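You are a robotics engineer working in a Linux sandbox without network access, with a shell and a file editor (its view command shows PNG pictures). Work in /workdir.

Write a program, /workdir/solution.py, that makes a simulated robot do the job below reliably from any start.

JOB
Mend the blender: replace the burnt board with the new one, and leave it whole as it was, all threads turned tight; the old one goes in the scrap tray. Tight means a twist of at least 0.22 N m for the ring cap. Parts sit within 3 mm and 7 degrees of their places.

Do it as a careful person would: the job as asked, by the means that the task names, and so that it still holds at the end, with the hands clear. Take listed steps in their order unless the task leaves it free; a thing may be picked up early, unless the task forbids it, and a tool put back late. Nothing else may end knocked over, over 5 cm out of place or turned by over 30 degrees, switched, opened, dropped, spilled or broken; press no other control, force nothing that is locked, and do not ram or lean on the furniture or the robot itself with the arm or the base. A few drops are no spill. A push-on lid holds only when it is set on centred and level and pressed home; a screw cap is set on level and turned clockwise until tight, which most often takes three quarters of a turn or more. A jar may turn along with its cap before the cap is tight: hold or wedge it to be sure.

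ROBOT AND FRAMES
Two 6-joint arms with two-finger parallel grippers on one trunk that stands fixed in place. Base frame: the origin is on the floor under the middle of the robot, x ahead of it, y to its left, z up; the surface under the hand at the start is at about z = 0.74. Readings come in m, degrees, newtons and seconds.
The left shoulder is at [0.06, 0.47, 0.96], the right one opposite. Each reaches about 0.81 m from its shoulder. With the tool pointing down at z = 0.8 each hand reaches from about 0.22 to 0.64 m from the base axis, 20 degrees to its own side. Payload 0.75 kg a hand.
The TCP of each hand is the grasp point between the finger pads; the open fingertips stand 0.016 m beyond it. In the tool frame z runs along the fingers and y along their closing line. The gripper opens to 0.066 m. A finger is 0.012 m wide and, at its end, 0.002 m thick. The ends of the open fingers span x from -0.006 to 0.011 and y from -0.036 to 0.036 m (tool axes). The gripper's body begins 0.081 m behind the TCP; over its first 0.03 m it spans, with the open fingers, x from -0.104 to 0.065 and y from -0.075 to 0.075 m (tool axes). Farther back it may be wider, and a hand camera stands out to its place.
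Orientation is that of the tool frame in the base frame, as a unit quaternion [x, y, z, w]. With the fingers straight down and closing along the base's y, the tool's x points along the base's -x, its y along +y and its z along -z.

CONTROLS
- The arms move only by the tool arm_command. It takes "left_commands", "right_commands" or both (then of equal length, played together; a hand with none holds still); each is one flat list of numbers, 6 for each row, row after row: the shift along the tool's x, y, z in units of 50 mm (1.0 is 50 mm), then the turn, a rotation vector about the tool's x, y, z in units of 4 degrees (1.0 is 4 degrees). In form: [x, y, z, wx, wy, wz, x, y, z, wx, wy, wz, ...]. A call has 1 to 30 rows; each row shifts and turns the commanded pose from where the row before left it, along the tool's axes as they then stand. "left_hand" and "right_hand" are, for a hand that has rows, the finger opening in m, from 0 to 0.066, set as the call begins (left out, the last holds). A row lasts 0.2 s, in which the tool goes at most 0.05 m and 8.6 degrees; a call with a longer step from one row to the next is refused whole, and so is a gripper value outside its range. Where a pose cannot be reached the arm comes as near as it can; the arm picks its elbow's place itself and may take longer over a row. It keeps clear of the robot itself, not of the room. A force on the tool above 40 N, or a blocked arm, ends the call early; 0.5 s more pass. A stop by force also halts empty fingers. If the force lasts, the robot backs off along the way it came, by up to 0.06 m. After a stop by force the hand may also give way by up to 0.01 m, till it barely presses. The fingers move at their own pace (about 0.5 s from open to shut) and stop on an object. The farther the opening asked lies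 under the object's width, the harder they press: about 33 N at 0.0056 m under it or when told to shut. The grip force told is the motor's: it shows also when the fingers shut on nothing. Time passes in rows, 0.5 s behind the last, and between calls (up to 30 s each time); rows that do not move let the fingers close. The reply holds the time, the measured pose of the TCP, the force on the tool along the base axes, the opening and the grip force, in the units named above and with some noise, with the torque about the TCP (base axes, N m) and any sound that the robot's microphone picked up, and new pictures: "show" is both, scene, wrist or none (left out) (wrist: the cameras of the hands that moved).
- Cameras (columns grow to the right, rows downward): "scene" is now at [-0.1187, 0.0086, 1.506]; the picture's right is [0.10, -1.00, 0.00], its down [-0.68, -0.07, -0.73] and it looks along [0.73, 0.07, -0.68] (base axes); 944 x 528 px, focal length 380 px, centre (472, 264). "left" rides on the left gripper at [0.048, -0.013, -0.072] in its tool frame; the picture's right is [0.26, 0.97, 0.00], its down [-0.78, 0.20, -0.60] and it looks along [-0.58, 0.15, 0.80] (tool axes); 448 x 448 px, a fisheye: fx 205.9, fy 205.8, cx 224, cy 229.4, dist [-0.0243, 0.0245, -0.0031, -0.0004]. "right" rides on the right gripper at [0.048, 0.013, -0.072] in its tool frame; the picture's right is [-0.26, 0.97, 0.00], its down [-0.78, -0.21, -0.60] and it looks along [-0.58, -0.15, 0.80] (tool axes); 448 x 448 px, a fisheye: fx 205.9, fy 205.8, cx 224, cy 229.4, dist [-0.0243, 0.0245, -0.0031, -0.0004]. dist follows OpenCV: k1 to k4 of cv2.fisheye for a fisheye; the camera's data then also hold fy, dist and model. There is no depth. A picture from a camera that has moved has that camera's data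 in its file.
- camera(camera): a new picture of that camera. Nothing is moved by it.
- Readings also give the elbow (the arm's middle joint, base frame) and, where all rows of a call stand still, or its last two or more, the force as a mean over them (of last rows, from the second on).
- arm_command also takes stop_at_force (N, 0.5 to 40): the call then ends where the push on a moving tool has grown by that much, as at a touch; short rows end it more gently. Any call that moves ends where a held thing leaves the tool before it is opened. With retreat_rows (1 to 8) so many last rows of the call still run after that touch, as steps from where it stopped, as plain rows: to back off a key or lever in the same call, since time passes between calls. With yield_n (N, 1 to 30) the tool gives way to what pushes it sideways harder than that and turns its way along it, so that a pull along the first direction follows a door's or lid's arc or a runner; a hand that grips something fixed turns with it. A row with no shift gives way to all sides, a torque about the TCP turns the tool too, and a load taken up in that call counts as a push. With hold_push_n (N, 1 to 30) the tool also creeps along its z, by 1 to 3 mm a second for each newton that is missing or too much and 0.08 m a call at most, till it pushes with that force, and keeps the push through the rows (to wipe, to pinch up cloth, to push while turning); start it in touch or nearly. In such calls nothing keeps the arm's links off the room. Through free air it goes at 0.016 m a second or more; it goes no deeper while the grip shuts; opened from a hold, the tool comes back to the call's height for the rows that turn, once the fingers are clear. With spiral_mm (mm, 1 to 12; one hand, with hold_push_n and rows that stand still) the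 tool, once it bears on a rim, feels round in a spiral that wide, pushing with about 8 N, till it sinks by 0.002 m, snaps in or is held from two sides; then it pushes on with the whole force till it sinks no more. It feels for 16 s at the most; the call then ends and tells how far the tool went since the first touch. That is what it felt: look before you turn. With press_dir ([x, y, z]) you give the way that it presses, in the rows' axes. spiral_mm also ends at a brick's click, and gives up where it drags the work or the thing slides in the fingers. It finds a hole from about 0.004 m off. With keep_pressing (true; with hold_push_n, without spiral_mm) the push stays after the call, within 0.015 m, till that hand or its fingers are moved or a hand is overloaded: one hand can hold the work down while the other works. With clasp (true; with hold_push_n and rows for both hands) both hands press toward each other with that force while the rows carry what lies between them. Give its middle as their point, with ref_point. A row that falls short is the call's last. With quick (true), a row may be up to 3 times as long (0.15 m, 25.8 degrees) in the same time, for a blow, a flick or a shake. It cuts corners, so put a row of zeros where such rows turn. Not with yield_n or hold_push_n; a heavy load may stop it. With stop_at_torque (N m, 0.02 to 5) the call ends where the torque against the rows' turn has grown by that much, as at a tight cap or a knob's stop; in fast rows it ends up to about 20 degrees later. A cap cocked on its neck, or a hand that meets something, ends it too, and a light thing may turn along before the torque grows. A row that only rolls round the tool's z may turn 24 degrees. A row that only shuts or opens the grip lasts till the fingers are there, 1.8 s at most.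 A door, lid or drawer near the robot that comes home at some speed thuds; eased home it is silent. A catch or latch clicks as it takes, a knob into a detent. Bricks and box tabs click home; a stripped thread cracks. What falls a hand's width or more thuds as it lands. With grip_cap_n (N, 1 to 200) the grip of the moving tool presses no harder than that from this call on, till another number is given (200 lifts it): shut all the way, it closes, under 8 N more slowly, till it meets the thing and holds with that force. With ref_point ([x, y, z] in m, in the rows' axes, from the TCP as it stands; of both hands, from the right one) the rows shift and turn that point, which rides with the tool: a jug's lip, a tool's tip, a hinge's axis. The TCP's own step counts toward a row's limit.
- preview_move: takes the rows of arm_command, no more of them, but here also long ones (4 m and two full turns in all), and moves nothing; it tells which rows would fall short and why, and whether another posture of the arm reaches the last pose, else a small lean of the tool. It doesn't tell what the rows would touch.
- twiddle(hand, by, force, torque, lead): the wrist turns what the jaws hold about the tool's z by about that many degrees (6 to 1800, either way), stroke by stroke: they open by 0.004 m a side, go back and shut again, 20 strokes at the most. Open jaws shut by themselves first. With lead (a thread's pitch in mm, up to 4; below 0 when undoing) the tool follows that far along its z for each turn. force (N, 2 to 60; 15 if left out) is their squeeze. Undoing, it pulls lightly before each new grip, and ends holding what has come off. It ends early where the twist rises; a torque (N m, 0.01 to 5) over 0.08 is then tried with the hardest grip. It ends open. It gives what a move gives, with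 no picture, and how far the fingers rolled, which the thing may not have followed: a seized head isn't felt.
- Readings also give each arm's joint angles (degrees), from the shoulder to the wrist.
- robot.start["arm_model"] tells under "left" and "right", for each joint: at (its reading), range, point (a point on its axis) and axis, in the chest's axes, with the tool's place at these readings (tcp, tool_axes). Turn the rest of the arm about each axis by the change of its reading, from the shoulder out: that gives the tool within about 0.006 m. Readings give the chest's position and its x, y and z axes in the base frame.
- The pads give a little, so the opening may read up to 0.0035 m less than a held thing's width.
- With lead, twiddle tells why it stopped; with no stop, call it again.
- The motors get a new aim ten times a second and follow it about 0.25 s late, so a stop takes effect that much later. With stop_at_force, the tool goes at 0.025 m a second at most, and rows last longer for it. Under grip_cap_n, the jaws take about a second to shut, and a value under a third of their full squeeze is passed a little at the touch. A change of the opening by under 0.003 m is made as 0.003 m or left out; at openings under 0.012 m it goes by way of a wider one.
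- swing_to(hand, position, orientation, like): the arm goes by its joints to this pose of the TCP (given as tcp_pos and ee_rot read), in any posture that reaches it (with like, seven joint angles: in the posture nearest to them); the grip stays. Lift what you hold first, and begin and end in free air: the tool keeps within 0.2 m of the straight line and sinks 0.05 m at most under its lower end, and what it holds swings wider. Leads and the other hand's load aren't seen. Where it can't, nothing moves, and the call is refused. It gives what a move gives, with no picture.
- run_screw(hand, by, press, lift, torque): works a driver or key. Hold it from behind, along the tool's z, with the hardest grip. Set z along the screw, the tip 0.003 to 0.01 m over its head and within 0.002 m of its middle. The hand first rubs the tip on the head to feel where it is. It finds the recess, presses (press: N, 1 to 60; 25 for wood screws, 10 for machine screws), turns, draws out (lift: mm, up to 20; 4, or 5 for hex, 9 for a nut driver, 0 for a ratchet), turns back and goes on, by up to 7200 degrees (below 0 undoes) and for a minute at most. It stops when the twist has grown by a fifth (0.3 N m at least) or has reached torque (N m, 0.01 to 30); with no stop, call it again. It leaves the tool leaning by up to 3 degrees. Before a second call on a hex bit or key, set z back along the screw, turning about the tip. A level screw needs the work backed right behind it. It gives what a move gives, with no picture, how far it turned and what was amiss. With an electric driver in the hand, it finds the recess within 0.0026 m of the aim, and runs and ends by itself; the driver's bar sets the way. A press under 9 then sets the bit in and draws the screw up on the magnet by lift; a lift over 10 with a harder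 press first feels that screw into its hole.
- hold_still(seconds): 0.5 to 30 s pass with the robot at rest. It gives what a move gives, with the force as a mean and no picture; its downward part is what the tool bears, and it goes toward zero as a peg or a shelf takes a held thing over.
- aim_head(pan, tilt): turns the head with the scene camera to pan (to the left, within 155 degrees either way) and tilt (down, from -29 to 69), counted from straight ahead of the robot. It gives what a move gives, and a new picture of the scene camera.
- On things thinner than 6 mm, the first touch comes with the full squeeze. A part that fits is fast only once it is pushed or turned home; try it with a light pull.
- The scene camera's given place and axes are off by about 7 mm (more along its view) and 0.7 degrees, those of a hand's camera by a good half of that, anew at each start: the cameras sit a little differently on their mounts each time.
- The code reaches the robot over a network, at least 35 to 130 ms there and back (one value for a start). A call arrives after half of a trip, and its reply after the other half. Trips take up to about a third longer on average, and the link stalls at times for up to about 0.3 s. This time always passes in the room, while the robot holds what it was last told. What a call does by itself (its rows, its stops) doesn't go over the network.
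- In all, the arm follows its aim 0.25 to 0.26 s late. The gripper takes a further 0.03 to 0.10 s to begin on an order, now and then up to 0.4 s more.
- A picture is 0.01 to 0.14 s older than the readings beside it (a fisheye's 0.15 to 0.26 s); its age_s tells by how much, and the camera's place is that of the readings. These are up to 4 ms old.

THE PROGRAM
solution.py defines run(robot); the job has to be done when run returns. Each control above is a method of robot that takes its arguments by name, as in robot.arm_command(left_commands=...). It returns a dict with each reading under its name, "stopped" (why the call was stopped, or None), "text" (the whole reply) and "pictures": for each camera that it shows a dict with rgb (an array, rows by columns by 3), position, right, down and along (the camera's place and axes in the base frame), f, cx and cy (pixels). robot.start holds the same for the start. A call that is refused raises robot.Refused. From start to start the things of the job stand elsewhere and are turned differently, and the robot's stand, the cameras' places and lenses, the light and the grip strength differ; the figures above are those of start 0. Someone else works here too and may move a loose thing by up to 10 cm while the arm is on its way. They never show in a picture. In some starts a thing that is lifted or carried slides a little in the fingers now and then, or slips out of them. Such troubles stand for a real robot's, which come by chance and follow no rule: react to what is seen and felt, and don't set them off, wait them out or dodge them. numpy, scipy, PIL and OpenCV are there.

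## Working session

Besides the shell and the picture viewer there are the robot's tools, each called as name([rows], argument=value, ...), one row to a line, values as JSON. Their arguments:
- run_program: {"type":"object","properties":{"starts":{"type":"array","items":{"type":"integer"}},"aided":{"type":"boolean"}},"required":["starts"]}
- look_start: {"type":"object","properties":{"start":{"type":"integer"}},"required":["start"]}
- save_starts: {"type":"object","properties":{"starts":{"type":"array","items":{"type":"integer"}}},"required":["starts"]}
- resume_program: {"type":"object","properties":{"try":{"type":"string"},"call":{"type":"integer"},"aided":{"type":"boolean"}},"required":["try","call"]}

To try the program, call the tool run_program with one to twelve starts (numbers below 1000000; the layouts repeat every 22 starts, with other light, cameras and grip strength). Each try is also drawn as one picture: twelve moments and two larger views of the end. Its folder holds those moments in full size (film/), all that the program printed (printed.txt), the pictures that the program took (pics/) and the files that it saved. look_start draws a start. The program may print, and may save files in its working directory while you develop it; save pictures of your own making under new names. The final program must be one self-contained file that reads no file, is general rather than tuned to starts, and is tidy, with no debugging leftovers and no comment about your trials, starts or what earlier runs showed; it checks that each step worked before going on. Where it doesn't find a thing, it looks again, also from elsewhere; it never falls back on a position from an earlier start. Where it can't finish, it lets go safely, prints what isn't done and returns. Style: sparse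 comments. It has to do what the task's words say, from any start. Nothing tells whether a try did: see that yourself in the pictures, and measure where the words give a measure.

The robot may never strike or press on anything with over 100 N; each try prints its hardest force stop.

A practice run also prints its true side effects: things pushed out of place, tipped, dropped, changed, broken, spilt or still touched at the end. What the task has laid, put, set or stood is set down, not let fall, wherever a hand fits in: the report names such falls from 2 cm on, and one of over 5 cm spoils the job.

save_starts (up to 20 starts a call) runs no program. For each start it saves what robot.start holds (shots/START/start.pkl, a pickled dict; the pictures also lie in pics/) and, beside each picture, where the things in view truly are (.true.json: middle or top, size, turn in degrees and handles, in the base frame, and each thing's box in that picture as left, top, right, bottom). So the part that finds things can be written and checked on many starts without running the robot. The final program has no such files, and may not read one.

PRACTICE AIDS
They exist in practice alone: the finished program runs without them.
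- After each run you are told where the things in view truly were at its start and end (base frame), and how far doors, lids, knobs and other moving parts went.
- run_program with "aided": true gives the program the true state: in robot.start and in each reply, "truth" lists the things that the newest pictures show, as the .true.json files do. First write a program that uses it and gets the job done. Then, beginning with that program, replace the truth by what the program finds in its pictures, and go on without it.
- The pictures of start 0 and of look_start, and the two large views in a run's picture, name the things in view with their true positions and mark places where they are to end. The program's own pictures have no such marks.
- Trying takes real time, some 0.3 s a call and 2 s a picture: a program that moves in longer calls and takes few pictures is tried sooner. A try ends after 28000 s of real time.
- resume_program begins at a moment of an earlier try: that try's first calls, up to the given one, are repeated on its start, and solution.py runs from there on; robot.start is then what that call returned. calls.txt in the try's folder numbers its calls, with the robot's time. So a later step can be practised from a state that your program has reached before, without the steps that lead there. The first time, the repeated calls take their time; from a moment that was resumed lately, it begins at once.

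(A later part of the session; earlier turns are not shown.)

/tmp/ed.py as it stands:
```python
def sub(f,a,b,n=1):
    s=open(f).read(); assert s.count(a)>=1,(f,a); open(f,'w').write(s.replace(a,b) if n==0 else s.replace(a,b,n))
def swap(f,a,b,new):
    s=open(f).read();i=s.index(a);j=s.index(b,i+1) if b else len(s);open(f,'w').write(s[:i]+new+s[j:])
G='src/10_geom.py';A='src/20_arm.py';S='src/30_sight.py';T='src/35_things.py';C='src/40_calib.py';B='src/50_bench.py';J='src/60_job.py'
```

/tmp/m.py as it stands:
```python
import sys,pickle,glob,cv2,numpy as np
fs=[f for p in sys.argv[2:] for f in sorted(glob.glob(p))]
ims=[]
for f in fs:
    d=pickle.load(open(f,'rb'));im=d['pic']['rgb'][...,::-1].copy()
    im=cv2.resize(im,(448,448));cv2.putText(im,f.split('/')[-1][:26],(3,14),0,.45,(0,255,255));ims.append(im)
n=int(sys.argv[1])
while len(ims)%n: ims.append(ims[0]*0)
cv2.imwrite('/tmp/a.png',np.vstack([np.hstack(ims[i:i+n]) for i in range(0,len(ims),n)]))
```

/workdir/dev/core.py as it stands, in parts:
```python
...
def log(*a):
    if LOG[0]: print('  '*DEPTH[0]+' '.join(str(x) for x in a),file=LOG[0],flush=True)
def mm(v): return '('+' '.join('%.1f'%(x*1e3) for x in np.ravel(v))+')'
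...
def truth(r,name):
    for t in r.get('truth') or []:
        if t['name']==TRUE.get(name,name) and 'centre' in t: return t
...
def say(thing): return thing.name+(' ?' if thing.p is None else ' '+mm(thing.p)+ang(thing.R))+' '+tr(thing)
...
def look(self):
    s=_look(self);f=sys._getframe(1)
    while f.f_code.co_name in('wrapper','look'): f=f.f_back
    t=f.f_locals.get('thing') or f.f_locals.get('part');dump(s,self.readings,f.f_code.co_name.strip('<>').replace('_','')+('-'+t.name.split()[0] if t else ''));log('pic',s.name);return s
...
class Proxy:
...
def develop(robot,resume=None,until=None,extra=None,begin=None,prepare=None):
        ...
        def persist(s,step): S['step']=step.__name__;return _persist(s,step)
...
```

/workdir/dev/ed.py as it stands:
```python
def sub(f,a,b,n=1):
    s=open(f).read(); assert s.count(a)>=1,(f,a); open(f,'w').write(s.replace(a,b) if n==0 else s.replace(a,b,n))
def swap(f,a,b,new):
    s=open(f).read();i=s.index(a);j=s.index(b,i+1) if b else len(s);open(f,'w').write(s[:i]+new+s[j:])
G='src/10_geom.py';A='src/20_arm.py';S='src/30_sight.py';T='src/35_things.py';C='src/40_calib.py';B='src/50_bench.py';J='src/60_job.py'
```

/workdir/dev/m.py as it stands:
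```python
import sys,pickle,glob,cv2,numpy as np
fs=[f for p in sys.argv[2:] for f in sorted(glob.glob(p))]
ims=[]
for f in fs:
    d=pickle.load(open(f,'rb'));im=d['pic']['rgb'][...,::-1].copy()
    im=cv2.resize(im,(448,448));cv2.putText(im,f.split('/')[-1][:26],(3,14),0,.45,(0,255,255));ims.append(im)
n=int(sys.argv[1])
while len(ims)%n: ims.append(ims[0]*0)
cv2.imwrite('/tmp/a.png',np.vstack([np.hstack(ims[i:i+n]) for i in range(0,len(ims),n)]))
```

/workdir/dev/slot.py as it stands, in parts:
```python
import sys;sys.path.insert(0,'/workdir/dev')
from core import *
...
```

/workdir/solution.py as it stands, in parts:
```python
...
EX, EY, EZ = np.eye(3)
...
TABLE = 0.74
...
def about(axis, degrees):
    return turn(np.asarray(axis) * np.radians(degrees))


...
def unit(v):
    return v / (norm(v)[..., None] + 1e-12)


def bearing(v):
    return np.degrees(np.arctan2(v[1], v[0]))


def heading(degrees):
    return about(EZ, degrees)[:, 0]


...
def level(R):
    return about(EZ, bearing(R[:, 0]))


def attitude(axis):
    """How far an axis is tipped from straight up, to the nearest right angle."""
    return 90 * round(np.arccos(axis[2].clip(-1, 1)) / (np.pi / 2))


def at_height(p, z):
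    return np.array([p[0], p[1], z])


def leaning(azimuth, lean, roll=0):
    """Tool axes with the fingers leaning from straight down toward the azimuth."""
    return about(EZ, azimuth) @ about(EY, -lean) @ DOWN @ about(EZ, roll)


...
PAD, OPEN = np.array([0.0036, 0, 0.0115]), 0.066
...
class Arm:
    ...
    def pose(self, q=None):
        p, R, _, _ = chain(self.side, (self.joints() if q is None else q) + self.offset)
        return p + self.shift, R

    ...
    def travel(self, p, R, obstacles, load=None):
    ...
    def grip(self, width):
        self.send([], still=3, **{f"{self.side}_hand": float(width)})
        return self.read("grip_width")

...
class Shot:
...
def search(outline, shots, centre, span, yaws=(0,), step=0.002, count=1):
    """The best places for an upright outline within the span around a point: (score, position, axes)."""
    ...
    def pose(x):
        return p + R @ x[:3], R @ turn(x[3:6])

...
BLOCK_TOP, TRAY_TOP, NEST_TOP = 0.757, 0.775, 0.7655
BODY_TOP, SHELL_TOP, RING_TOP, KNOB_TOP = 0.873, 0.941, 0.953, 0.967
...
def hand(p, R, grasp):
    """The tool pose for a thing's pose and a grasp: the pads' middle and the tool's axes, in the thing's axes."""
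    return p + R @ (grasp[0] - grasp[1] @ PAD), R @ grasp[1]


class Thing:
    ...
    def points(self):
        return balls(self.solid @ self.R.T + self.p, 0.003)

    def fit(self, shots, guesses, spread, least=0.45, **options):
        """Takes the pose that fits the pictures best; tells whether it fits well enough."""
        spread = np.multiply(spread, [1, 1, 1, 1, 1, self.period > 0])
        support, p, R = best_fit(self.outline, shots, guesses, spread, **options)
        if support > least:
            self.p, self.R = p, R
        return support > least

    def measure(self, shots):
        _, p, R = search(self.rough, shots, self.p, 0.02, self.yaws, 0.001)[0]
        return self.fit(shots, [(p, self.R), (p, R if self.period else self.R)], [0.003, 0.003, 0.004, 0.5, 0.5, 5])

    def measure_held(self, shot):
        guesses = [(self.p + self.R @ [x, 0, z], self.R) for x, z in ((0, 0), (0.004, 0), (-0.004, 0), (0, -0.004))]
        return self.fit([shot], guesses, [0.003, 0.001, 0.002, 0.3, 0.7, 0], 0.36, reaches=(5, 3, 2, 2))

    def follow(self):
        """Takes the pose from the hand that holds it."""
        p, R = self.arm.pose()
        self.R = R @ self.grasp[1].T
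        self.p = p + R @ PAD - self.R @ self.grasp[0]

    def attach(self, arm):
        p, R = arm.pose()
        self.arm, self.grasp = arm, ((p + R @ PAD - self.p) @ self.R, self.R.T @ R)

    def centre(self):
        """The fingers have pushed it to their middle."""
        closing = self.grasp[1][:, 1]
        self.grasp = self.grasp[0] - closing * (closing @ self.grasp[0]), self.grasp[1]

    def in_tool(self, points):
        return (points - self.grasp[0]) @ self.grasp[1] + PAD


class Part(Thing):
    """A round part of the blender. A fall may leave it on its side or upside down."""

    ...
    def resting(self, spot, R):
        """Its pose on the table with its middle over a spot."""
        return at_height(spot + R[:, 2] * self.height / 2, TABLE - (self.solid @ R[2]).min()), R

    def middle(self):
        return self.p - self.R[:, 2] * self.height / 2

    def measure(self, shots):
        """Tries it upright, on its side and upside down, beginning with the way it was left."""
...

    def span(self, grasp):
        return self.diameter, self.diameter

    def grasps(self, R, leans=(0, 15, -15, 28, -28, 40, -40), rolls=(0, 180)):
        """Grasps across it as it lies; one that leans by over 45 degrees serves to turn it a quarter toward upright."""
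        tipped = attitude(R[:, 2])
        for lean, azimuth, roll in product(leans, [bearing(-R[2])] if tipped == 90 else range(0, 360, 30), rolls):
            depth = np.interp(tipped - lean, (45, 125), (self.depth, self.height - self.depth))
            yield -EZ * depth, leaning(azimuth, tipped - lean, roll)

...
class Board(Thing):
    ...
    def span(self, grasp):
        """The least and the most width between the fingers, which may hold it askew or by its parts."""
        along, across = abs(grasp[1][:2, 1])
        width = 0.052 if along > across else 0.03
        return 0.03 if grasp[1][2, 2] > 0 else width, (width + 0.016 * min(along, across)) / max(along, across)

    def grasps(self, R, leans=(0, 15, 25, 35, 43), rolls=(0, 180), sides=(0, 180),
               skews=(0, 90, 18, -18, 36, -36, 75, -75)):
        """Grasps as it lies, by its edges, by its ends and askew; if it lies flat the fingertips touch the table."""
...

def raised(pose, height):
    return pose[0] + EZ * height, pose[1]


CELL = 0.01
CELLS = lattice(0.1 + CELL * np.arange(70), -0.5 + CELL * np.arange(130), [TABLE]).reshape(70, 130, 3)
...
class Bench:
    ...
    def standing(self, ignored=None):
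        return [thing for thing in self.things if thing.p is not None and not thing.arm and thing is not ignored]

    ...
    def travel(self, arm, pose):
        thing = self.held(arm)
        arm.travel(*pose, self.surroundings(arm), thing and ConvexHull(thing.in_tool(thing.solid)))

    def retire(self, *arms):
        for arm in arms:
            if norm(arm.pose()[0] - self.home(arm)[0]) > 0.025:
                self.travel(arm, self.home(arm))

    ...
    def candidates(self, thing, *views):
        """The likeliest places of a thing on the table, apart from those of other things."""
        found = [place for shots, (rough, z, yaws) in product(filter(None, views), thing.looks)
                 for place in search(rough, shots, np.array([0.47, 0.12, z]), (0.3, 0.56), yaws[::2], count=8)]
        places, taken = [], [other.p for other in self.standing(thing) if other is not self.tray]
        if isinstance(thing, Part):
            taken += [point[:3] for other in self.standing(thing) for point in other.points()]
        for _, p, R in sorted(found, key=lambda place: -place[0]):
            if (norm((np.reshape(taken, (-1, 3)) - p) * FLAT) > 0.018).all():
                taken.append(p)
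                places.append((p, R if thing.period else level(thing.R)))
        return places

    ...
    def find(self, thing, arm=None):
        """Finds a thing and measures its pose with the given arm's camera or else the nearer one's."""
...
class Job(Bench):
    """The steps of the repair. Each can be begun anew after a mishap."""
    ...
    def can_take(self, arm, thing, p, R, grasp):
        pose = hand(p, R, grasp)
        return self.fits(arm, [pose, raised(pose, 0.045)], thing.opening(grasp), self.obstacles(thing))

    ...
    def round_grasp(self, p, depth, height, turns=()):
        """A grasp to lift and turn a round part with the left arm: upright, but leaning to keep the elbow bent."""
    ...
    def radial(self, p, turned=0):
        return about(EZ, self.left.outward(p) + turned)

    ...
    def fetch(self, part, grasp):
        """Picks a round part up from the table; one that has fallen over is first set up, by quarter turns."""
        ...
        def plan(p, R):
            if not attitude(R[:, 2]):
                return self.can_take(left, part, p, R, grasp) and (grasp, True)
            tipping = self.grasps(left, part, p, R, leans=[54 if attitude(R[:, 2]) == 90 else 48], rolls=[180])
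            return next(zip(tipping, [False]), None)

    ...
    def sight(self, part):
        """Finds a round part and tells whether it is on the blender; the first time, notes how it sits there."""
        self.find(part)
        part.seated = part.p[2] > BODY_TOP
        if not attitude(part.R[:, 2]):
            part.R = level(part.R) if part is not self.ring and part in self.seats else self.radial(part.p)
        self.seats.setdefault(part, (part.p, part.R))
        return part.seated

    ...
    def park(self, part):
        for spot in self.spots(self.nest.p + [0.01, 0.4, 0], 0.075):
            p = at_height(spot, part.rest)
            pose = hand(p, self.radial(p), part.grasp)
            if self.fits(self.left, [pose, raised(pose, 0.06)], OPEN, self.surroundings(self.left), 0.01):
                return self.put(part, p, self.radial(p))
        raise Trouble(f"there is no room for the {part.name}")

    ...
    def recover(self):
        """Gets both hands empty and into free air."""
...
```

```bash
cd /workdir && cp -r src dev/src_old16
python - <<'E'
import sys; sys.path.insert(0,'dev')
from ed import *
swap(T,'    def measure(self, shots):\n        """Tries it upright','    def span(self, grasp):\n        return self.diameter','''    def measure(self, shots):
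        """Tries it upright, on its side and upside down, beginning with the way it was left; then propped up."""
        self.outline = self.outlines[0]
        if self.p[2] > BODY_TOP:
            return super().measure(shots)
        attitudes, last = zip((0, 90, 180), self.outlines, self.looks), attitude(self.R[:, 2])
        attitudes = sorted(attitudes, key=lambda way: way[0] != last)
        for propped, (tipped, self.outline, (rough, z, yaws)) in product((False, True), attitudes):
            _, spot, R = search(rough, shots, at_height(self.middle(), z + 0.01 * propped), 0.02, yaws, 0.001)[0]
            ways, tilts, least = [level(self.R) @ about(EY, tipped)], (0.5, 0.5), 0.6
            if tipped == 90:
                ways, tilts, least = [R @ about(EZ, yaw) @ about(EY, 90) for yaw in (0, 180)], (5, 1.5), 0.5
                ways = [way for way in ways if way[:, 2] @ self.R[:, 2] > -0.5]
            if propped:
                if self.fit(shots, self.propped(spot, ways), [0.003, 0.003, 0.004, 8, 8, 0], 0.6):
                    return True
            elif self.fit(shots, [self.resting(spot, way) for way in ways], [0.003, 0.003, 0.004, *tilts, 0], least):
                if tipped:
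                    self.p = self.resting(self.middle(), self.R)[0]
                return True
        return False

    def propped(self, spot, ways):
        """Its poses on something as high as the board block, and leaning on it."""
        slopes = [about(heading(azimuth), tilt) for azimuth, tilt in product(range(0, 360, 45), (18, 36))]
        on_top = [raised(self.resting(spot, way), BLOCK_TOP - TABLE) for way in ways]
        return on_top + [self.resting(spot, slope @ way) for slope, way in product(slopes, ways)]

''')
sub(T,'''        tipped = attitude(R[:, 2])
        for lean, azimuth, roll in product(leans, [bearing(-R[2])] if tipped == 90 else range(0, 360, 30), rolls):''',
'''        tipped = attitude(R[:, 2])
        around = sorted(range(0, 360, 30), key=lambda azimuth: round(4 * abs(R[2] @ heading(azimuth + 90))))
        for lean, azimuth, roll in product(leans, [bearing(-R[2])] if tipped == 90 else around, rolls):''')
sub(B,'''def raised(pose, height):
    return pose[0] + EZ * height, pose[1]


''','')
sub(G,'''def leaning(azimuth''','''def raised(pose, height):
    return pose[0] + EZ * height, pose[1]


def leaning(azimuth''')
sub(G,'''def at_height(''','''def upright(R):
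    return R[2, 2] > np.cos(np.radians(7))


def at_height(''')
sub(J,'''            if not attitude(R[:, 2]):
                return self.can_take(left, part, p, R, grasp) and (grasp, True)
            tipping = self.grasps(left, part, p, R, leans=[54 if attitude(R[:, 2]) == 90 else 48], rolls=[180])
            return next(zip(tipping, [False]), None)''','''            if upright(R):
                return self.can_take(left, part, p, R, grasp) and (grasp, True)
            leans = {0: [], 90: [54], 180: [48]}[attitude(R[:, 2])]
            return next(zip(self.grasps(left, part, p, R, leans=leans, rolls=[180]), [False]), None)''')
sub(J,'''        if not attitude(part.R[:, 2]):
            part.R =''','''        if upright(part.R):
            part.R =''')
sub(B,'''        places, taken = [], [other.p for other in self.standing(thing) if other is not self.tray]
        if isinstance(thing, Part):
            taken += [point[:3] for other in self.standing(thing) for point in other.points()]
''','''        places, taken = [], [other.p for other in self.standing(thing) if other is not self.tray]
        if isinstance(thing, Part):
            taken = [point[:3] for other in self.standing(thing) if other is not self.block for point in other.points()]
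''')
E
cat > dev/prop.py <<'E'
import sys; sys.path.insert(0,'/workdir/dev')
from core import *
def experiment(job,robot,cycles=9):
    rng=np.random.default_rng(int(job.nest.p[0]*1e7)%100000);left=job.left;lost=set();res=[]
    def grasp_of(part): return job.round_grasp(job.seats[part][0],part.depth,0.04)
    for k in range(cycles):
        part=[job.ring,job.knob,job.shell][k%3]
        if part in lost: continue
        def drop():
            job.sight(part);job.fetch(part,grasp_of(part))
            a=rng.uniform(0,360);d=heading(a);d=d/max(abs(d[0])/.022,abs(d[1])/.035)
            spot=job.block.p+job.block.R@(d+unit(d)*rng.uniform(-.012,.012))
            p=at_height(spot,BLOCK_TOP+part.height+rng.uniform(.03,.09))
            job.travel(left,hand(p,job.radial(p),part.grasp));left.grip(OPEN)
            part.follow();part.arm=None;part.p=at_height(part.p,part.rest);part.seated=False
            r=left.look();log('!! DROP',say(part))
        if not job.persist(drop): break
        t0=truth(left.readings,part.name);n0=COUNT[0]
        def back():
            job.sight(part);t=truth(left.readings,part.name)
            log('!! FOUND',say(part),'mid',mm(part.middle()))
            res.append('seen tilt %.0f err %s'%(np.degrees(np.arccos(part.R[2,2])),mm(part.middle()-t['centre']) if t else '?'))
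            job.fetch(part,grasp_of(part));job.park(part)
        ok=False;res=[]
        for attempt in range(3):
            try:
                if attempt: job.recover()
                back();ok=True;break
            except Exception as e: res.append(str(e)[:60]);log(traceback.format_exc())
        print(part.name,'pics',n0,COUNT[0],t0 and ('rel',mm((t0['centre']-job.block.p)@job.block.R),'tilt',t0['tilt']),'OK' if ok else 'LOST',res)
        if not ok: lost.add(part);job.recover()
        job.persist(lambda:job.find(job.block,left))
    job.retire(left)
def run(robot):
    Job.steps=lambda s:[s.survey,s.remove_knob,s.remove_ring,s.remove_shell,s.rest]
    develop(robot,extra=experiment)
E
cp dev/prop.py solution.py; python -c "
import sys; sys.path.insert(0,'dev'); import core"
```

```text
(no output)
```

run_program(starts=[11,1,2,3,4,5], aided=true)

```text
start 11: the program ran to its end; ended at 2728 s after 1382 calls; force stops 0; side effects: none; picture: runs/091_start11/film.png
truly, at the start (base frame, m): new board middle [0.39, 0.204, 0.744], turned 148.0 degrees; handle shell middle [0.47, 0.17, 0.903], turned -90.0 degrees; ring cap middle [0.47, 0.17, 0.947], turned -90.0 degrees; top knob middle [0.47, 0.17, 0.96], turned -90.0 degrees; scrap tray top [0.51, -0.13, 0.744], turned -90.0 degrees; blender body middle [0.47, 0.17, 0.854], turned -90.0 degrees; board block middle [0.53, 0.37, 0.748], turned -90.0 degrees; scrap tray middle [0.51, -0.13, 0.757], turned -90.0 degrees
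truly, at the end (base frame, m): new board middle [0.39, 0.204, 0.744], turned 148.0 degrees; handle shell middle [0.527, 0.598, 0.777], turned 89.0 degrees; ring cap middle [0.434, 0.539, 0.746], turned 117.0 degrees; top knob middle [0.534, 0.341, 0.763], turned -74.0 degrees; burnt board middle [0.459, 0.17, 0.899], turned -87.0 degrees; scrap tray top [0.51, -0.13, 0.744], turned -90.0 degrees; board block middle [0.53, 0.37, 0.748], turned -90.0 degrees
ring cap pics 44 52 ('rel', '(27.7 -23.0 3.0)', 'tilt', 37) OK ['seen tilt 35 err (-1.7 13.3 -1.1)']
knob pics 58 74 ('rel', '(48.6 -13.0 -11.5)', 'tilt', 180) OK ['seen tilt 180 err (-2.0 13.3 0.5)']
shell pics 82 93 ('rel', '(-59.2 33.4 9.7)', 'tilt', 92) OK ['seen tilt 90 err (8.1 4.9 -0.3)', 'the shell is not where it was', 'seen tilt 92 err (-3.2 11.2 0.5)']
ring cap pics 99 107 ('rel', '(38.0 0.1 -0.8)', 'tilt', 27) OK ['seen tilt 27 err (-1.9 14.0 -1.9)']
knob pics 117 123 ('rel', '(5.2 -42.1 5.8)', 'tilt', 0) LOST ['seen tilt 0 err (-0.4 12.6 -1.3)', 'neither hand can get at the knob', 'seen tilt 0 err (-0.6 12.4 -1.4)', 'neither hand can get at the knob', 'seen tilt 0 err (-0.4 12.4 -1.1)', 'neither hand can get at the knob']
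shell pics 129 139 ('rel', '(-81.4 27.8 10.4)', 'tilt', 92) OK ['seen tilt 91 err (-3.2 11.6 0.1)']
ring cap pics 145 151 ('rel', '(-69.1 -44.6 -10.4)', 'tilt', 180) OK ['seen tilt 0 err (-0.3 10.7 -2.3)']
shell pics 157 167 ('rel', '(-106.7 -33.7 10.2)', 'tilt', 92) OK ['seen tilt 92 err (-2.1 10.2 0.5)']
DONE 2728.2 1382 169

start 1: the program ran to its end; ended at 3848 s after 1964 calls; force stops 0; side effects: none; picture: runs/091_start1/film.png
truly, at the start (base frame, m): new board middle [0.456, -0.015, 0.744], turned -156.0 degrees; handle shell middle [0.47, 0.12, 0.903], turned -90.0 degrees; ring cap middle [0.47, 0.12, 0.947], turned -90.0 degrees; top knob middle [0.47, 0.12, 0.96], turned -90.0 degrees; scrap tray top [0.51, -0.18, 0.744], turned -90.0 degrees; blender body middle [0.47, 0.12, 0.854], turned -90.0 degrees; scrap tray middle [0.51, -0.18, 0.757], turned -90.0 degrees; board block middle [0.53, 0.32, 0.748], turned -90.0 degrees
truly, at the end (base frame, m): new board middle [0.456, -0.015, 0.744], turned -156.0 degrees; handle shell middle [0.498, 0.521, 0.777], turned 7.0 degrees; ring cap middle [0.54, 0.319, 0.763], turned -86.0 degrees; top knob middle [0.404, 0.491, 0.746], turned -56.0 degrees; burnt board middle [0.459, 0.118, 0.902], turned -90.0 degrees; scrap tray top [0.51, -0.18, 0.744], turned -90.0 degrees; board block middle [0.53, 0.32, 0.748], turned -90.0 degrees
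ring cap pics 44 50 ('rel', '(-56.3 38.1 -11.0)', 'tilt', 180) OK ['seen tilt 0 err (-3.3 -0.2 -0.9)']
knob pics 60 68 ('rel', '(5.3 28.0 5.4)', 'tilt', 0) OK ['seen tilt 0 err (-3.8 -0.6 -0.6)']
shell pics 74 84 ('rel', '(-50.8 84.0 8.9)', 'tilt', 92) OK ['seen tilt 90 err (-3.7 -0.2 -0.4)']
ring cap pics 90 100 ('rel', '(30.3 81.2 -11.7)', 'tilt', 0) OK ['seen tilt 0 err (-3.2 -0.5 -0.8)']
knob pics 110 118 ('rel', '(-14.5 -7.7 5.3)', 'tilt', 0) OK ['seen tilt 0 err (-3.7 -0.1 -0.3)']
solution.py:22: RuntimeWarning: invalid value encountered in arccos
  res.append('seen tilt %.0f err %s'%(np.degrees(np.arccos(part.R[2,2])),mm(part.middle()-t['centre']) if t else '?'))
shell pics 124 183 ('rel', '(-15.8 5.8 36.1)', 'tilt', 0) OK ['seen tilt 180 err (-2.8 0.8 -16.5)', 'the shell is not where it was', 'seen tilt 180 err (-2.9 0.5 -16.5)', 'the shell is not where it was', 'seen tilt nan err (-3.9 0.1 -0.1)']
ring cap pics 189 195 ('rel', '(13.3 -0.9 5.1)', 'tilt', 0) LOST ['seen tilt 0 err (-2.4 -0.5 -1.1)', 'neither hand can get at the ring cap', 'seen tilt 0 err (-2.4 -0.4 -1.8)', 'neither hand can get at the ring cap', 'seen tilt 0 err (-2.4 -0.4 -2.1)', 'neither hand can get at the ring cap']
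knob pics 227 235 ('rel', '(-23.3 21.5 -5.2)', 'tilt', 15) OK ['seen tilt 0 err (-3.2 0.1 -2.1)']
shell pics 241 260 ('rel', '(-69.0 9.7 13.2)', 'tilt', 92) OK ['seen tilt 88 err (-2.9 -1.6 0.9)', 'the shell is not where it was', 'seen tilt 91 err (-4.3 -1.1 -0.1)']
DONE 3847.8 1964 292

start 2: the program ran to its end; ended at 2731 s after 1442 calls; force stops 0; side effects: none; picture: runs/091_start2/film.png
truly, at the start (base frame, m): new board middle [0.625, 0.343, 0.744], turned 22.0 degrees; handle shell middle [0.47, 0.17, 0.903], turned -90.0 degrees; ring cap middle [0.47, 0.17, 0.947], turned -90.0 degrees; top knob middle [0.47, 0.17, 0.96], turned -90.0 degrees; scrap tray top [0.51, -0.13, 0.744], turned -90.0 degrees; blender body middle [0.47, 0.17, 0.854], turned -90.0 degrees
truly, at the end (base frame, m): new board middle [0.625, 0.343, 0.744], turned 22.0 degrees; handle shell middle [0.489, 0.608, 0.777], turned -127.0 degrees; ring cap middle [0.486, 0.488, 0.746], turned 113.0 degrees; top knob middle [0.577, 0.578, 0.746], turned -45.0 degrees; burnt board middle [0.459, 0.17, 0.899], turned -87.0 degrees; scrap tray top [0.51, -0.13, 0.744], turned -90.0 degrees; board block middle [0.53, 0.37, 0.748], turned -90.0 degrees
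ring cap pics 44 52 ('rel', '(-21.3 -40.0 3.0)', 'tilt', 39) OK ['seen tilt 38 err (4.6 2.3 -0.2)']
knob pics 58 66 ('rel', '(27.4 -40.5 -0.7)', 'tilt', 40) OK ['seen tilt 38 err (4.7 2.1 -0.7)']
shell pics 72 82 ('rel', '(-79.5 -46.2 9.4)', 'tilt', 92) OK ['seen tilt 91 err (3.2 1.8 0.1)']
ring cap pics 88 96 ('rel', '(-7.2 27.8 5.3)', 'tilt', 0) OK ['seen tilt 0 err (3.3 2.7 -2.7)']
knob pics 102 110 ('rel', '(30.8 2.8 -1.7)', 'tilt', 36) OK ['seen tilt 34 err (3.4 2.3 -0.3)']
shell pics 116 130 ('rel', '(60.9 49.7 8.9)', 'tilt', 92) OK ['seen tilt 90 err (3.9 2.9 -0.3)']
ring cap pics 136 144 ('rel', '(-21.1 -14.1 5.6)', 'tilt', 0) OK ['seen tilt 0 err (3.6 1.9 -1.3)']
knob pics 150 158 ('rel', '(2.9 -28.3 4.9)', 'tilt', 0) OK ['seen tilt 0 err (3.6 2.4 -0.9)']
shell pics 164 174 ('rel', '(-97.7 0.4 10.3)', 'tilt', 92) OK ['seen tilt 91 err (3.1 0.8 -0.0)']
DONE 2730.6 1442 176

start 3: the program ran to its end; ended at 10214 s after 4846 calls; force stops 1, the hardest at 48 N; side effects: rw knob on the floor; picture: runs/091_start3/film.png
truly, at the start (base frame, m): new board middle [0.637, 0.375, 0.744], turned 8.0 degrees; handle shell middle [0.52, 0.17, 0.903], turned -90.0 degrees; ring cap middle [0.52, 0.17, 0.947], turned -90.0 degrees; top knob middle [0.52, 0.17, 0.96], turned -90.0 degrees; scrap tray top [0.56, -0.13, 0.744], turned -90.0 degrees; blender body middle [0.52, 0.17, 0.854], turned -90.0 degrees; scrap tray middle [0.56, -0.13, 0.757], turned -90.0 degrees
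truly, at the end (base frame, m): new board middle [0.637, 0.375, 0.744], turned 8.0 degrees; handle shell middle [0.523, 0.574, 0.777], turned -54.0 degrees; ring cap middle [0.6, 0.375, 0.763], turned 112.0 degrees; burnt board middle [0.509, 0.171, 0.899], turned -90.0 degrees; scrap tray top [0.56, -0.13, 0.744], turned -90.0 degrees; board block middle [0.58, 0.37, 0.748], turned -90.0 degrees
ring cap pics 44 50 ('rel', '(21.8 -3.3 6.0)', 'tilt', 0) LOST ['seen tilt 0 err (-0.5 6.4 -1.9)', 'neither hand can get at the ring cap', 'seen tilt 0 err (-0.3 6.5 -2.1)', 'neither hand can get at the ring cap', 'seen tilt 0 err (-0.5 6.3 -2.1)', 'neither hand can get at the ring cap']
<lambda>: the board block is not to be found
<lambda>: the board block is not to be found
<lambda>: the board block is not to be found
<lambda>: the board block is not to be found
drop: left arm: stopped in row 24 (left hand): the force on the tool passed its limit at 48 N (the readings are from after the stop); the commanded pose is now the measured one
knob pics 219 225 ('rel', '(-69.9 -22.9 -1.3)', 'tilt', 0) OK ['seen tilt 0 err (0.1 5.3 -0.5)']
shell pics 235 245 ('rel', '(-72.7 -4.7 18.9)', 'tilt', 92) OK ['seen tilt 90 err (-0.5 5.9 -0.3)']
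knob pics 255 261 ('rel', '(-75.8 -18.3 0.1)', 'tilt', 0) OK ['seen tilt 0 err (-0.7 5.0 -0.6)']
<lambda>: the board block is not to be found
<lambda>: the board block is not to be found
<lambda>: the board block is not to be found
<lambda>: the board block is not to be found
<lambda>: the board block is not to be found
<lambda>: the board block is not to be found
<lambda>: the board block is not to be found
shell pics 504 514 ('rel', '(-71.7 -6.5 21.2)', 'tilt', 92) OK ['seen tilt 90 err (-0.4 5.8 -0.6)']
<lambda>: the board block is not to be found
knob pics 590 689 ('rel', '(-885.3 -569.7 -745.6)', 'tilt', 92) LOST ['the knob is not to be found', 'the knob is not to be found', 'the knob is not to be found']
shell pics 695 705 ('rel', '(-70.9 -43.3 2.9)', 'tilt', 92) OK ['seen tilt 92 err (-0.6 5.7 0.6)']
<lambda>: the board block is not to be found
<lambda>: the board block is not to be found
<lambda>: the board block is not to be found
<lambda>: the board block is not to be found
<lambda>: the board block is not to be found
<lambda>: the board block is not to be found
<lambda>: the board block is not to be found
DONE 10213.9 4846 931

start 4: the program ran to its end; ended at 3326 s after 1786 calls; force stops 0; side effects: none; picture: runs/091_start4/film.png
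truly, at the start (base frame, m): new board middle [0.637, 0.351, 0.75], turned -114.0 degrees; handle shell middle [0.52, 0.17, 0.903], turned -90.0 degrees; ring cap middle [0.52, 0.17, 0.947], turned -90.0 degrees; top knob middle [0.52, 0.17, 0.96], turned -90.0 degrees; scrap tray top [0.56, -0.13, 0.744], turned -90.0 degrees; blender body middle [0.52, 0.17, 0.854], turned -90.0 degrees
truly, at the end (base frame, m): new board middle [0.607, 0.39, 0.744], turned -44.0 degrees; handle shell middle [0.635, 0.249, 0.767], turned -29.0 degrees; ring cap middle [0.667, 0.324, 0.763], turned -110.0 degrees; top knob middle [0.582, 0.372, 0.755], turned -60.0 degrees; burnt board middle [0.509, 0.17, 0.899], turned -87.0 degrees; scrap tray top [0.56, -0.13, 0.744], turned -90.0 degrees
drop: the left arm cannot reach [0.681 0.314 0.859]
drop: the left arm cannot reach [0.7   0.322 0.848]
ring cap pics 52 64 ('rel', '(-20.4 -60.2 -2.0)', 'tilt', 157) OK ['seen tilt 21 err (4.2 2.1 -1.0)']
drop: the left arm cannot reach [0.696 0.314 0.851]
knob pics 78 86 ('rel', '(-14.1 42.8 1.6)', 'tilt', 39) OK ['seen tilt 35 err (4.5 1.5 -2.9)']
drop: the left arm cannot reach [0.704 0.384 0.873]
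drop: the left arm cannot reach [0.683 0.318 0.921]
drop: the left arm cannot reach [0.699 0.35  0.885]
shell pics 104 118 ('rel', '(-72.7 -74.3 11.5)', 'tilt', 92) OK ['seen tilt 91 err (3.4 1.8 -0.2)']
drop: the left arm cannot reach [0.707 0.376 0.842]
drop: the left arm cannot reach [0.721 0.369 0.838]
solution.py:22: RuntimeWarning: invalid value encountered in arccos
  res.append('seen tilt %.0f err %s'%(np.degrees(np.arccos(part.R[2,2])),mm(part.middle()-t['centre']) if t else '?'))
ring cap pics 134 142 ('rel', '(-21.2 10.9 7.5)', 'tilt', 180) OK ['seen tilt nan err (4.9 1.8 -2.9)']
drop: the left arm cannot reach [0.713 0.352 0.843]
knob pics 156 167 ('rel', '(-104.9 1.6 -0.3)', 'tilt', 31) LOST ['seen tilt 180 err (3.9 1.7 -8.5)', 'the knob is not where it was', 'seen tilt 180 err (3.8 1.6 -8.5)', 'the knob is not where it was', 'seen tilt 180 err (3.7 1.6 -8.5)', 'the knob is not where it was']
drop: the left arm cannot reach [0.671 0.31  0.874]
drop: the left arm cannot reach [0.692 0.383 0.921]
drop: the left arm cannot reach [0.721 0.36  0.873]
shell pics 185 193 ('rel', '(-26.4 -107.0 11.6)', 'tilt', 92) LOST ['seen tilt 90 err (4.3 1.5 -0.5)', 'neither hand can get at the shell', 'seen tilt 91 err (3.9 1.6 0.2)', 'neither hand can get at the shell', 'seen tilt 91 err (4.0 1.6 0.3)', 'neither hand can get at the shell']
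ring cap pics 199 205 ('rel', '(-11.6 -26.9 7.5)', 'tilt', 180) LOST ['seen tilt 0 err (4.8 1.6 -3.1)', 'neither hand can get at the ring cap', 'seen tilt 0 err (4.9 1.2 -2.8)', 'neither hand can get at the ring cap', 'seen tilt 0 err (4.9 1.4 -2.8)', 'neither hand can get at the ring cap']
DONE 3326.2 1786 207

start 5: the program ran to its end; ended at 4221 s after 2091 calls; force stops 1, the hardest at 45 N; side effects: none; picture: runs/091_start5/film.png
truly, at the start (base frame, m): new board middle [0.654, 0.311, 0.744], turned 85.0 degrees; handle shell middle [0.47, 0.12, 0.903], turned -90.0 degrees; ring cap middle [0.47, 0.12, 0.947], turned -90.0 degrees; top knob middle [0.47, 0.12, 0.96], turned -90.0 degrees; scrap tray top [0.51, -0.18, 0.744], turned -90.0 degrees; blender body middle [0.47, 0.12, 0.854], turned -90.0 degrees; scrap tray middle [0.51, -0.18, 0.757], turned -90.0 degrees; board block middle [0.53, 0.32, 0.748], turned -90.0 degrees
truly, at the end (base frame, m): new board middle [0.654, 0.311, 0.744], turned 85.0 degrees; handle shell middle [0.452, 0.52, 0.777], turned 17.0 degrees; ring cap middle [0.466, 0.372, 0.746], turned 168.0 degrees; top knob middle [0.544, 0.459, 0.746], turned 67.0 degrees; burnt board middle [0.46, 0.118, 0.902], turned -90.0 degrees; scrap tray top [0.51, -0.18, 0.744], turned -90.0 degrees; board block middle [0.53, 0.32, 0.748], turned -90.0 degrees
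ring cap pics 44 52 ('rel', '(-35.6 -24.9 2.0)', 'tilt', 33) OK ['seen tilt 22 err (9.1 -0.2 -2.6)']
knob pics 62 70 ('rel', '(-7.5 27.1 4.3)', 'tilt', 0) OK ['seen tilt 0 err (7.4 -0.2 0.0)']
shell pics 76 80 ('rel', '(-18.4 -1.9 36.1)', 'tilt', 0) OK ['seen tilt 0 err (7.7 -0.4 -0.2)']
ring cap pics 86 202 ('rel', '(-16.5 -4.0 5.2)', 'tilt', 0) LOST ['seen tilt 115 err (173.7 -118.6 2.3)', 'the ring cap is not where it was', 'the ring cap is not to be found', 'the ring cap is not to be found']
knob pics 244 252 ('rel', '(-37.9 33.3 -9.6)', 'tilt', 0) OK ['seen tilt 0 err (7.6 -0.7 -0.2)']
shell pics 258 268 ('rel', '(-41.4 69.9 17.0)', 'tilt', 92) OK ['left arm: stopped in row 11 (left hand): the arm was blocked', 'seen tilt 91 err (7.7 -0.1 -0.1)']
drop: left arm: stopped in row 19 (left hand): the force on the tool passed its limit at 45 N (the readings are from after the stop); the commanded pose is now the measured one
knob pics 282 296 ('rel', '(-34.2 -73.3 2.4)', 'tilt', 180) OK ['seen tilt 180 err (8.1 -0.6 0.5)']
shell pics 304 314 ('rel', '(-70.2 -66.2 9.1)', 'tilt', 92) OK ['seen tilt 91 err (7.2 -0.2 0.1)']
DONE 4221.3 2091 316
```

```bash
cd /workdir && grep -n "stopped" runs/091_start5/log.txt runs/091_start3/log.txt | cut -c1-200; L=$(grep -n "arm was blocked" runs/091_start5/log.txt | head -1 | cut -d: -f1); sed -n "$((L-45)),$((L+3))p" runs/091_start5/log.txt | grep -v "refine\|search" | cut -c1-190
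```

```text
runs/091_start5/log.txt:3392:    !! stopped stopped in row 11 (left hand): the arm was blocked (hand on something outside); the commanded pose is now the measured one
runs/091_start5/log.txt:3425:    raise Trouble(f"{self.side} arm: {reply['stopped']}")
runs/091_start5/log.txt:3426:core.Trouble: left arm: stopped in row 11 (left hand): the arm was blocked (hand on something outside); the commanded pose is now the measured one
runs/091_start5/log.txt:3727:!! stopped stopped in row 19 (left hand): the force on the tool passed its limit at 45 N (the readings are from after the stop); the commanded pose is now the measured one
runs/091_start5/log.txt:3745:    raise Trouble(f"{self.side} arm: {reply['stopped']}")
runs/091_start5/log.txt:3746:core.Trouble: left arm: stopped in row 19 (left hand): the force on the tool passed its limit at 45 N (the readings are from after the stop); the commanded pose is now the
runs/091_start3/log.txt:1297:!! stopped stopped in row 24 (left hand): the force on the tool passed its limit at 48 N (the readings are from after the stop); the commanded pose is now the measured one
runs/091_start3/log.txt:1315:    raise Trouble(f"{self.side} arm: {reply['stopped']}")
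runs/091_start3/log.txt:1316:core.Trouble: left arm: stopped in row 24 (left hand): the force on the tool passed its limit at 48 N (the readings are from after the stop); the commanded pose is now the
    pic 252
    travel -> l (439.4 191.3 802.8) err (3.8 -4.1 11.6) q [ 36.  24. 125.  -2. -14. 130.]
    pic 253
  inspect -> True board block (478.3 156.3 749.9)[yaw -89.7 z [-0.   0.1 89.9]] TRUE [0.53, 0.32, 0.748] yaw -90.0 tilt 0 z [0.74, 0.757]
find -> None board block (478.3 156.3 749.9)[yaw -89.7 z [-0.   0.1 89.9]] TRUE [0.53, 0.32, 0.748] yaw -90.0 tilt 0 z [0.74, 0.757]
find shell
  inspect shell (490.0 580.0 815.0)[yaw 14.3 z [ 0.  0. 90.]] TRUE [0.483, 0.58, 0.777] yaw -33.0 tilt 0 z [0.74, 0.815]
    travel -> l (473.7 594.1 881.8) err (-1.3 -1.6 5.6) q [-22.  15. 106.  16.  52.  67.]
    grip -> l (0.066,) 0.0656 0.0N
    pic 254
    travel -> l (491.7 575.3 885.0) err (-0.4 0.4 7.0) q [-14.  22.  93.   0.  66. -86.]
    pic 255
  inspect -> True shell (490.3 579.8 813.7)[yaw 14.3 z [ 0.1  0.  89.9]] TRUE [0.483, 0.58, 0.777] yaw -33.0 tilt 0 z [0.74, 0.815]
find -> None shell (490.3 579.8 813.7)[yaw 14.3 z [ 0.1  0.  89.9]] TRUE [0.483, 0.58, 0.777] yaw -33.0 tilt 0 z [0.74, 0.815]
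take shell (490.3 579.8 813.7)[yaw 14.3 z [ 0.  0. 90.]] TRUE [0.483, 0.58, 0.777] yaw -33.0 tilt 0 z [0.74, 0.815]
  travel -> l (493.0 580.5 853.5) err (4.1 -0.4 10.7) q [-14.  23.  97.  -0.  57.  -1.]
  grip -> l (0.066,) 0.0656 0.0N
  line -> l (493.0 580.5 845.5) err (1.1 -0.6 1.7) F [3.4, -0.2, 3.8] Tz 0.01
  pic 256
  glance shell (490.3 579.8 813.7)[yaw 14.3 z [ 0.  0. 90.]] TRUE [0.483, 0.58, 0.777] yaw -33.0 tilt 0 z [0.74, 0.815]
  glance -> None shell (490.2 579.9 814.3)[yaw 14.3 z [ 0.1  0.  89.9]] TRUE [0.483, 0.58, 0.777] yaw -33.0 tilt 0 z [0.74, 0.815]
  line -> l (493.3 580.6 831.9) err (0.7 0.4 1.5) F [-1.5, -2.4, 2.3] Tz -0.02
  lower (493.0 580.5 814.0)
    line -> l (493.2 580.6 830.3) err (0.8 0.4 0.7) F [-3.1, 0.2, 2.9] Tz 0.01
    line -> l (493.3 580.6 827.3) err (1.0 0.2 0.1) F [-5.0, -0.7, 1.2] Tz 0.02
    line -> l (493.1 580.6 824.3) err (-0.0 -0.1 -0.1) F [3.2, 1.7, 3.7] Tz -0.01
    line -> l (493.0 580.5 821.2) err (-0.5 -0.2 0.2) F [2.0, 1.2, 4.2] Tz 0.03
    line -> l (493.0 580.5 818.2) err (0.3 0.1 -0.6) F [3.3, 0.9, 4.0] Tz 0.01
    line -> l (493.0 580.5 814.6) err (0.2 -0.2 0.1) F [2.8, 1.3, 3.6] Tz 0.05
  lower -> (0.7)
  grip -> l (0,) 0.0513 29.0N
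take -> None shell (490.2 579.9 814.3)[yaw 14.3 z [ 0.1  0.  89.9]] TRUE [0.483, 0.58, 0.778] yaw -33.0 tilt 0 z [0.74, 0.815]
line -> l (492.9 580.4 854.5) err (-2.1 -0.6 -3.3) F [-1.9, 0.1, -6.4] Tz 0.02
travel -> l (506.2 153.6 876.6) err (10.8 20.1 7.5) q [33. 40. 64. -1. 74. -1.]
grip -> l (0.066,) 0.0660 0.1N
pic 257
!! DROP shell (514.9 175.7 815.0)[yaw -33.6 z [ 0.3  0.7 89.2]] TRUE [0.548, 0.198, 0.767] yaw -12.0 tilt 92 z [0.732, 0.803]
find shell
  inspect shell (514.9 175.7 815.0)[yaw -33.6 z [ 0.3  0.7 89.2]] TRUE [0.548, 0.198, 0.767] yaw -12.0 tilt 92 z [0.732, 0.803]
    !! stopped stopped in row 11 (left hand): the arm was blocked (hand on something outside); the commanded pose is now the measured one
Traceback (most recent call last):
  File "solution.py", line 28, in experiment
    back();ok=True;break
```

```bash
cd /workdir && python dev/m.py 4 'runs/091_start5/p08[6-9]_*' 'runs/091_start1/p12[4-7]_*' 'runs/091_start4/p15[6-9]_*'
```

```text
(no output)
```

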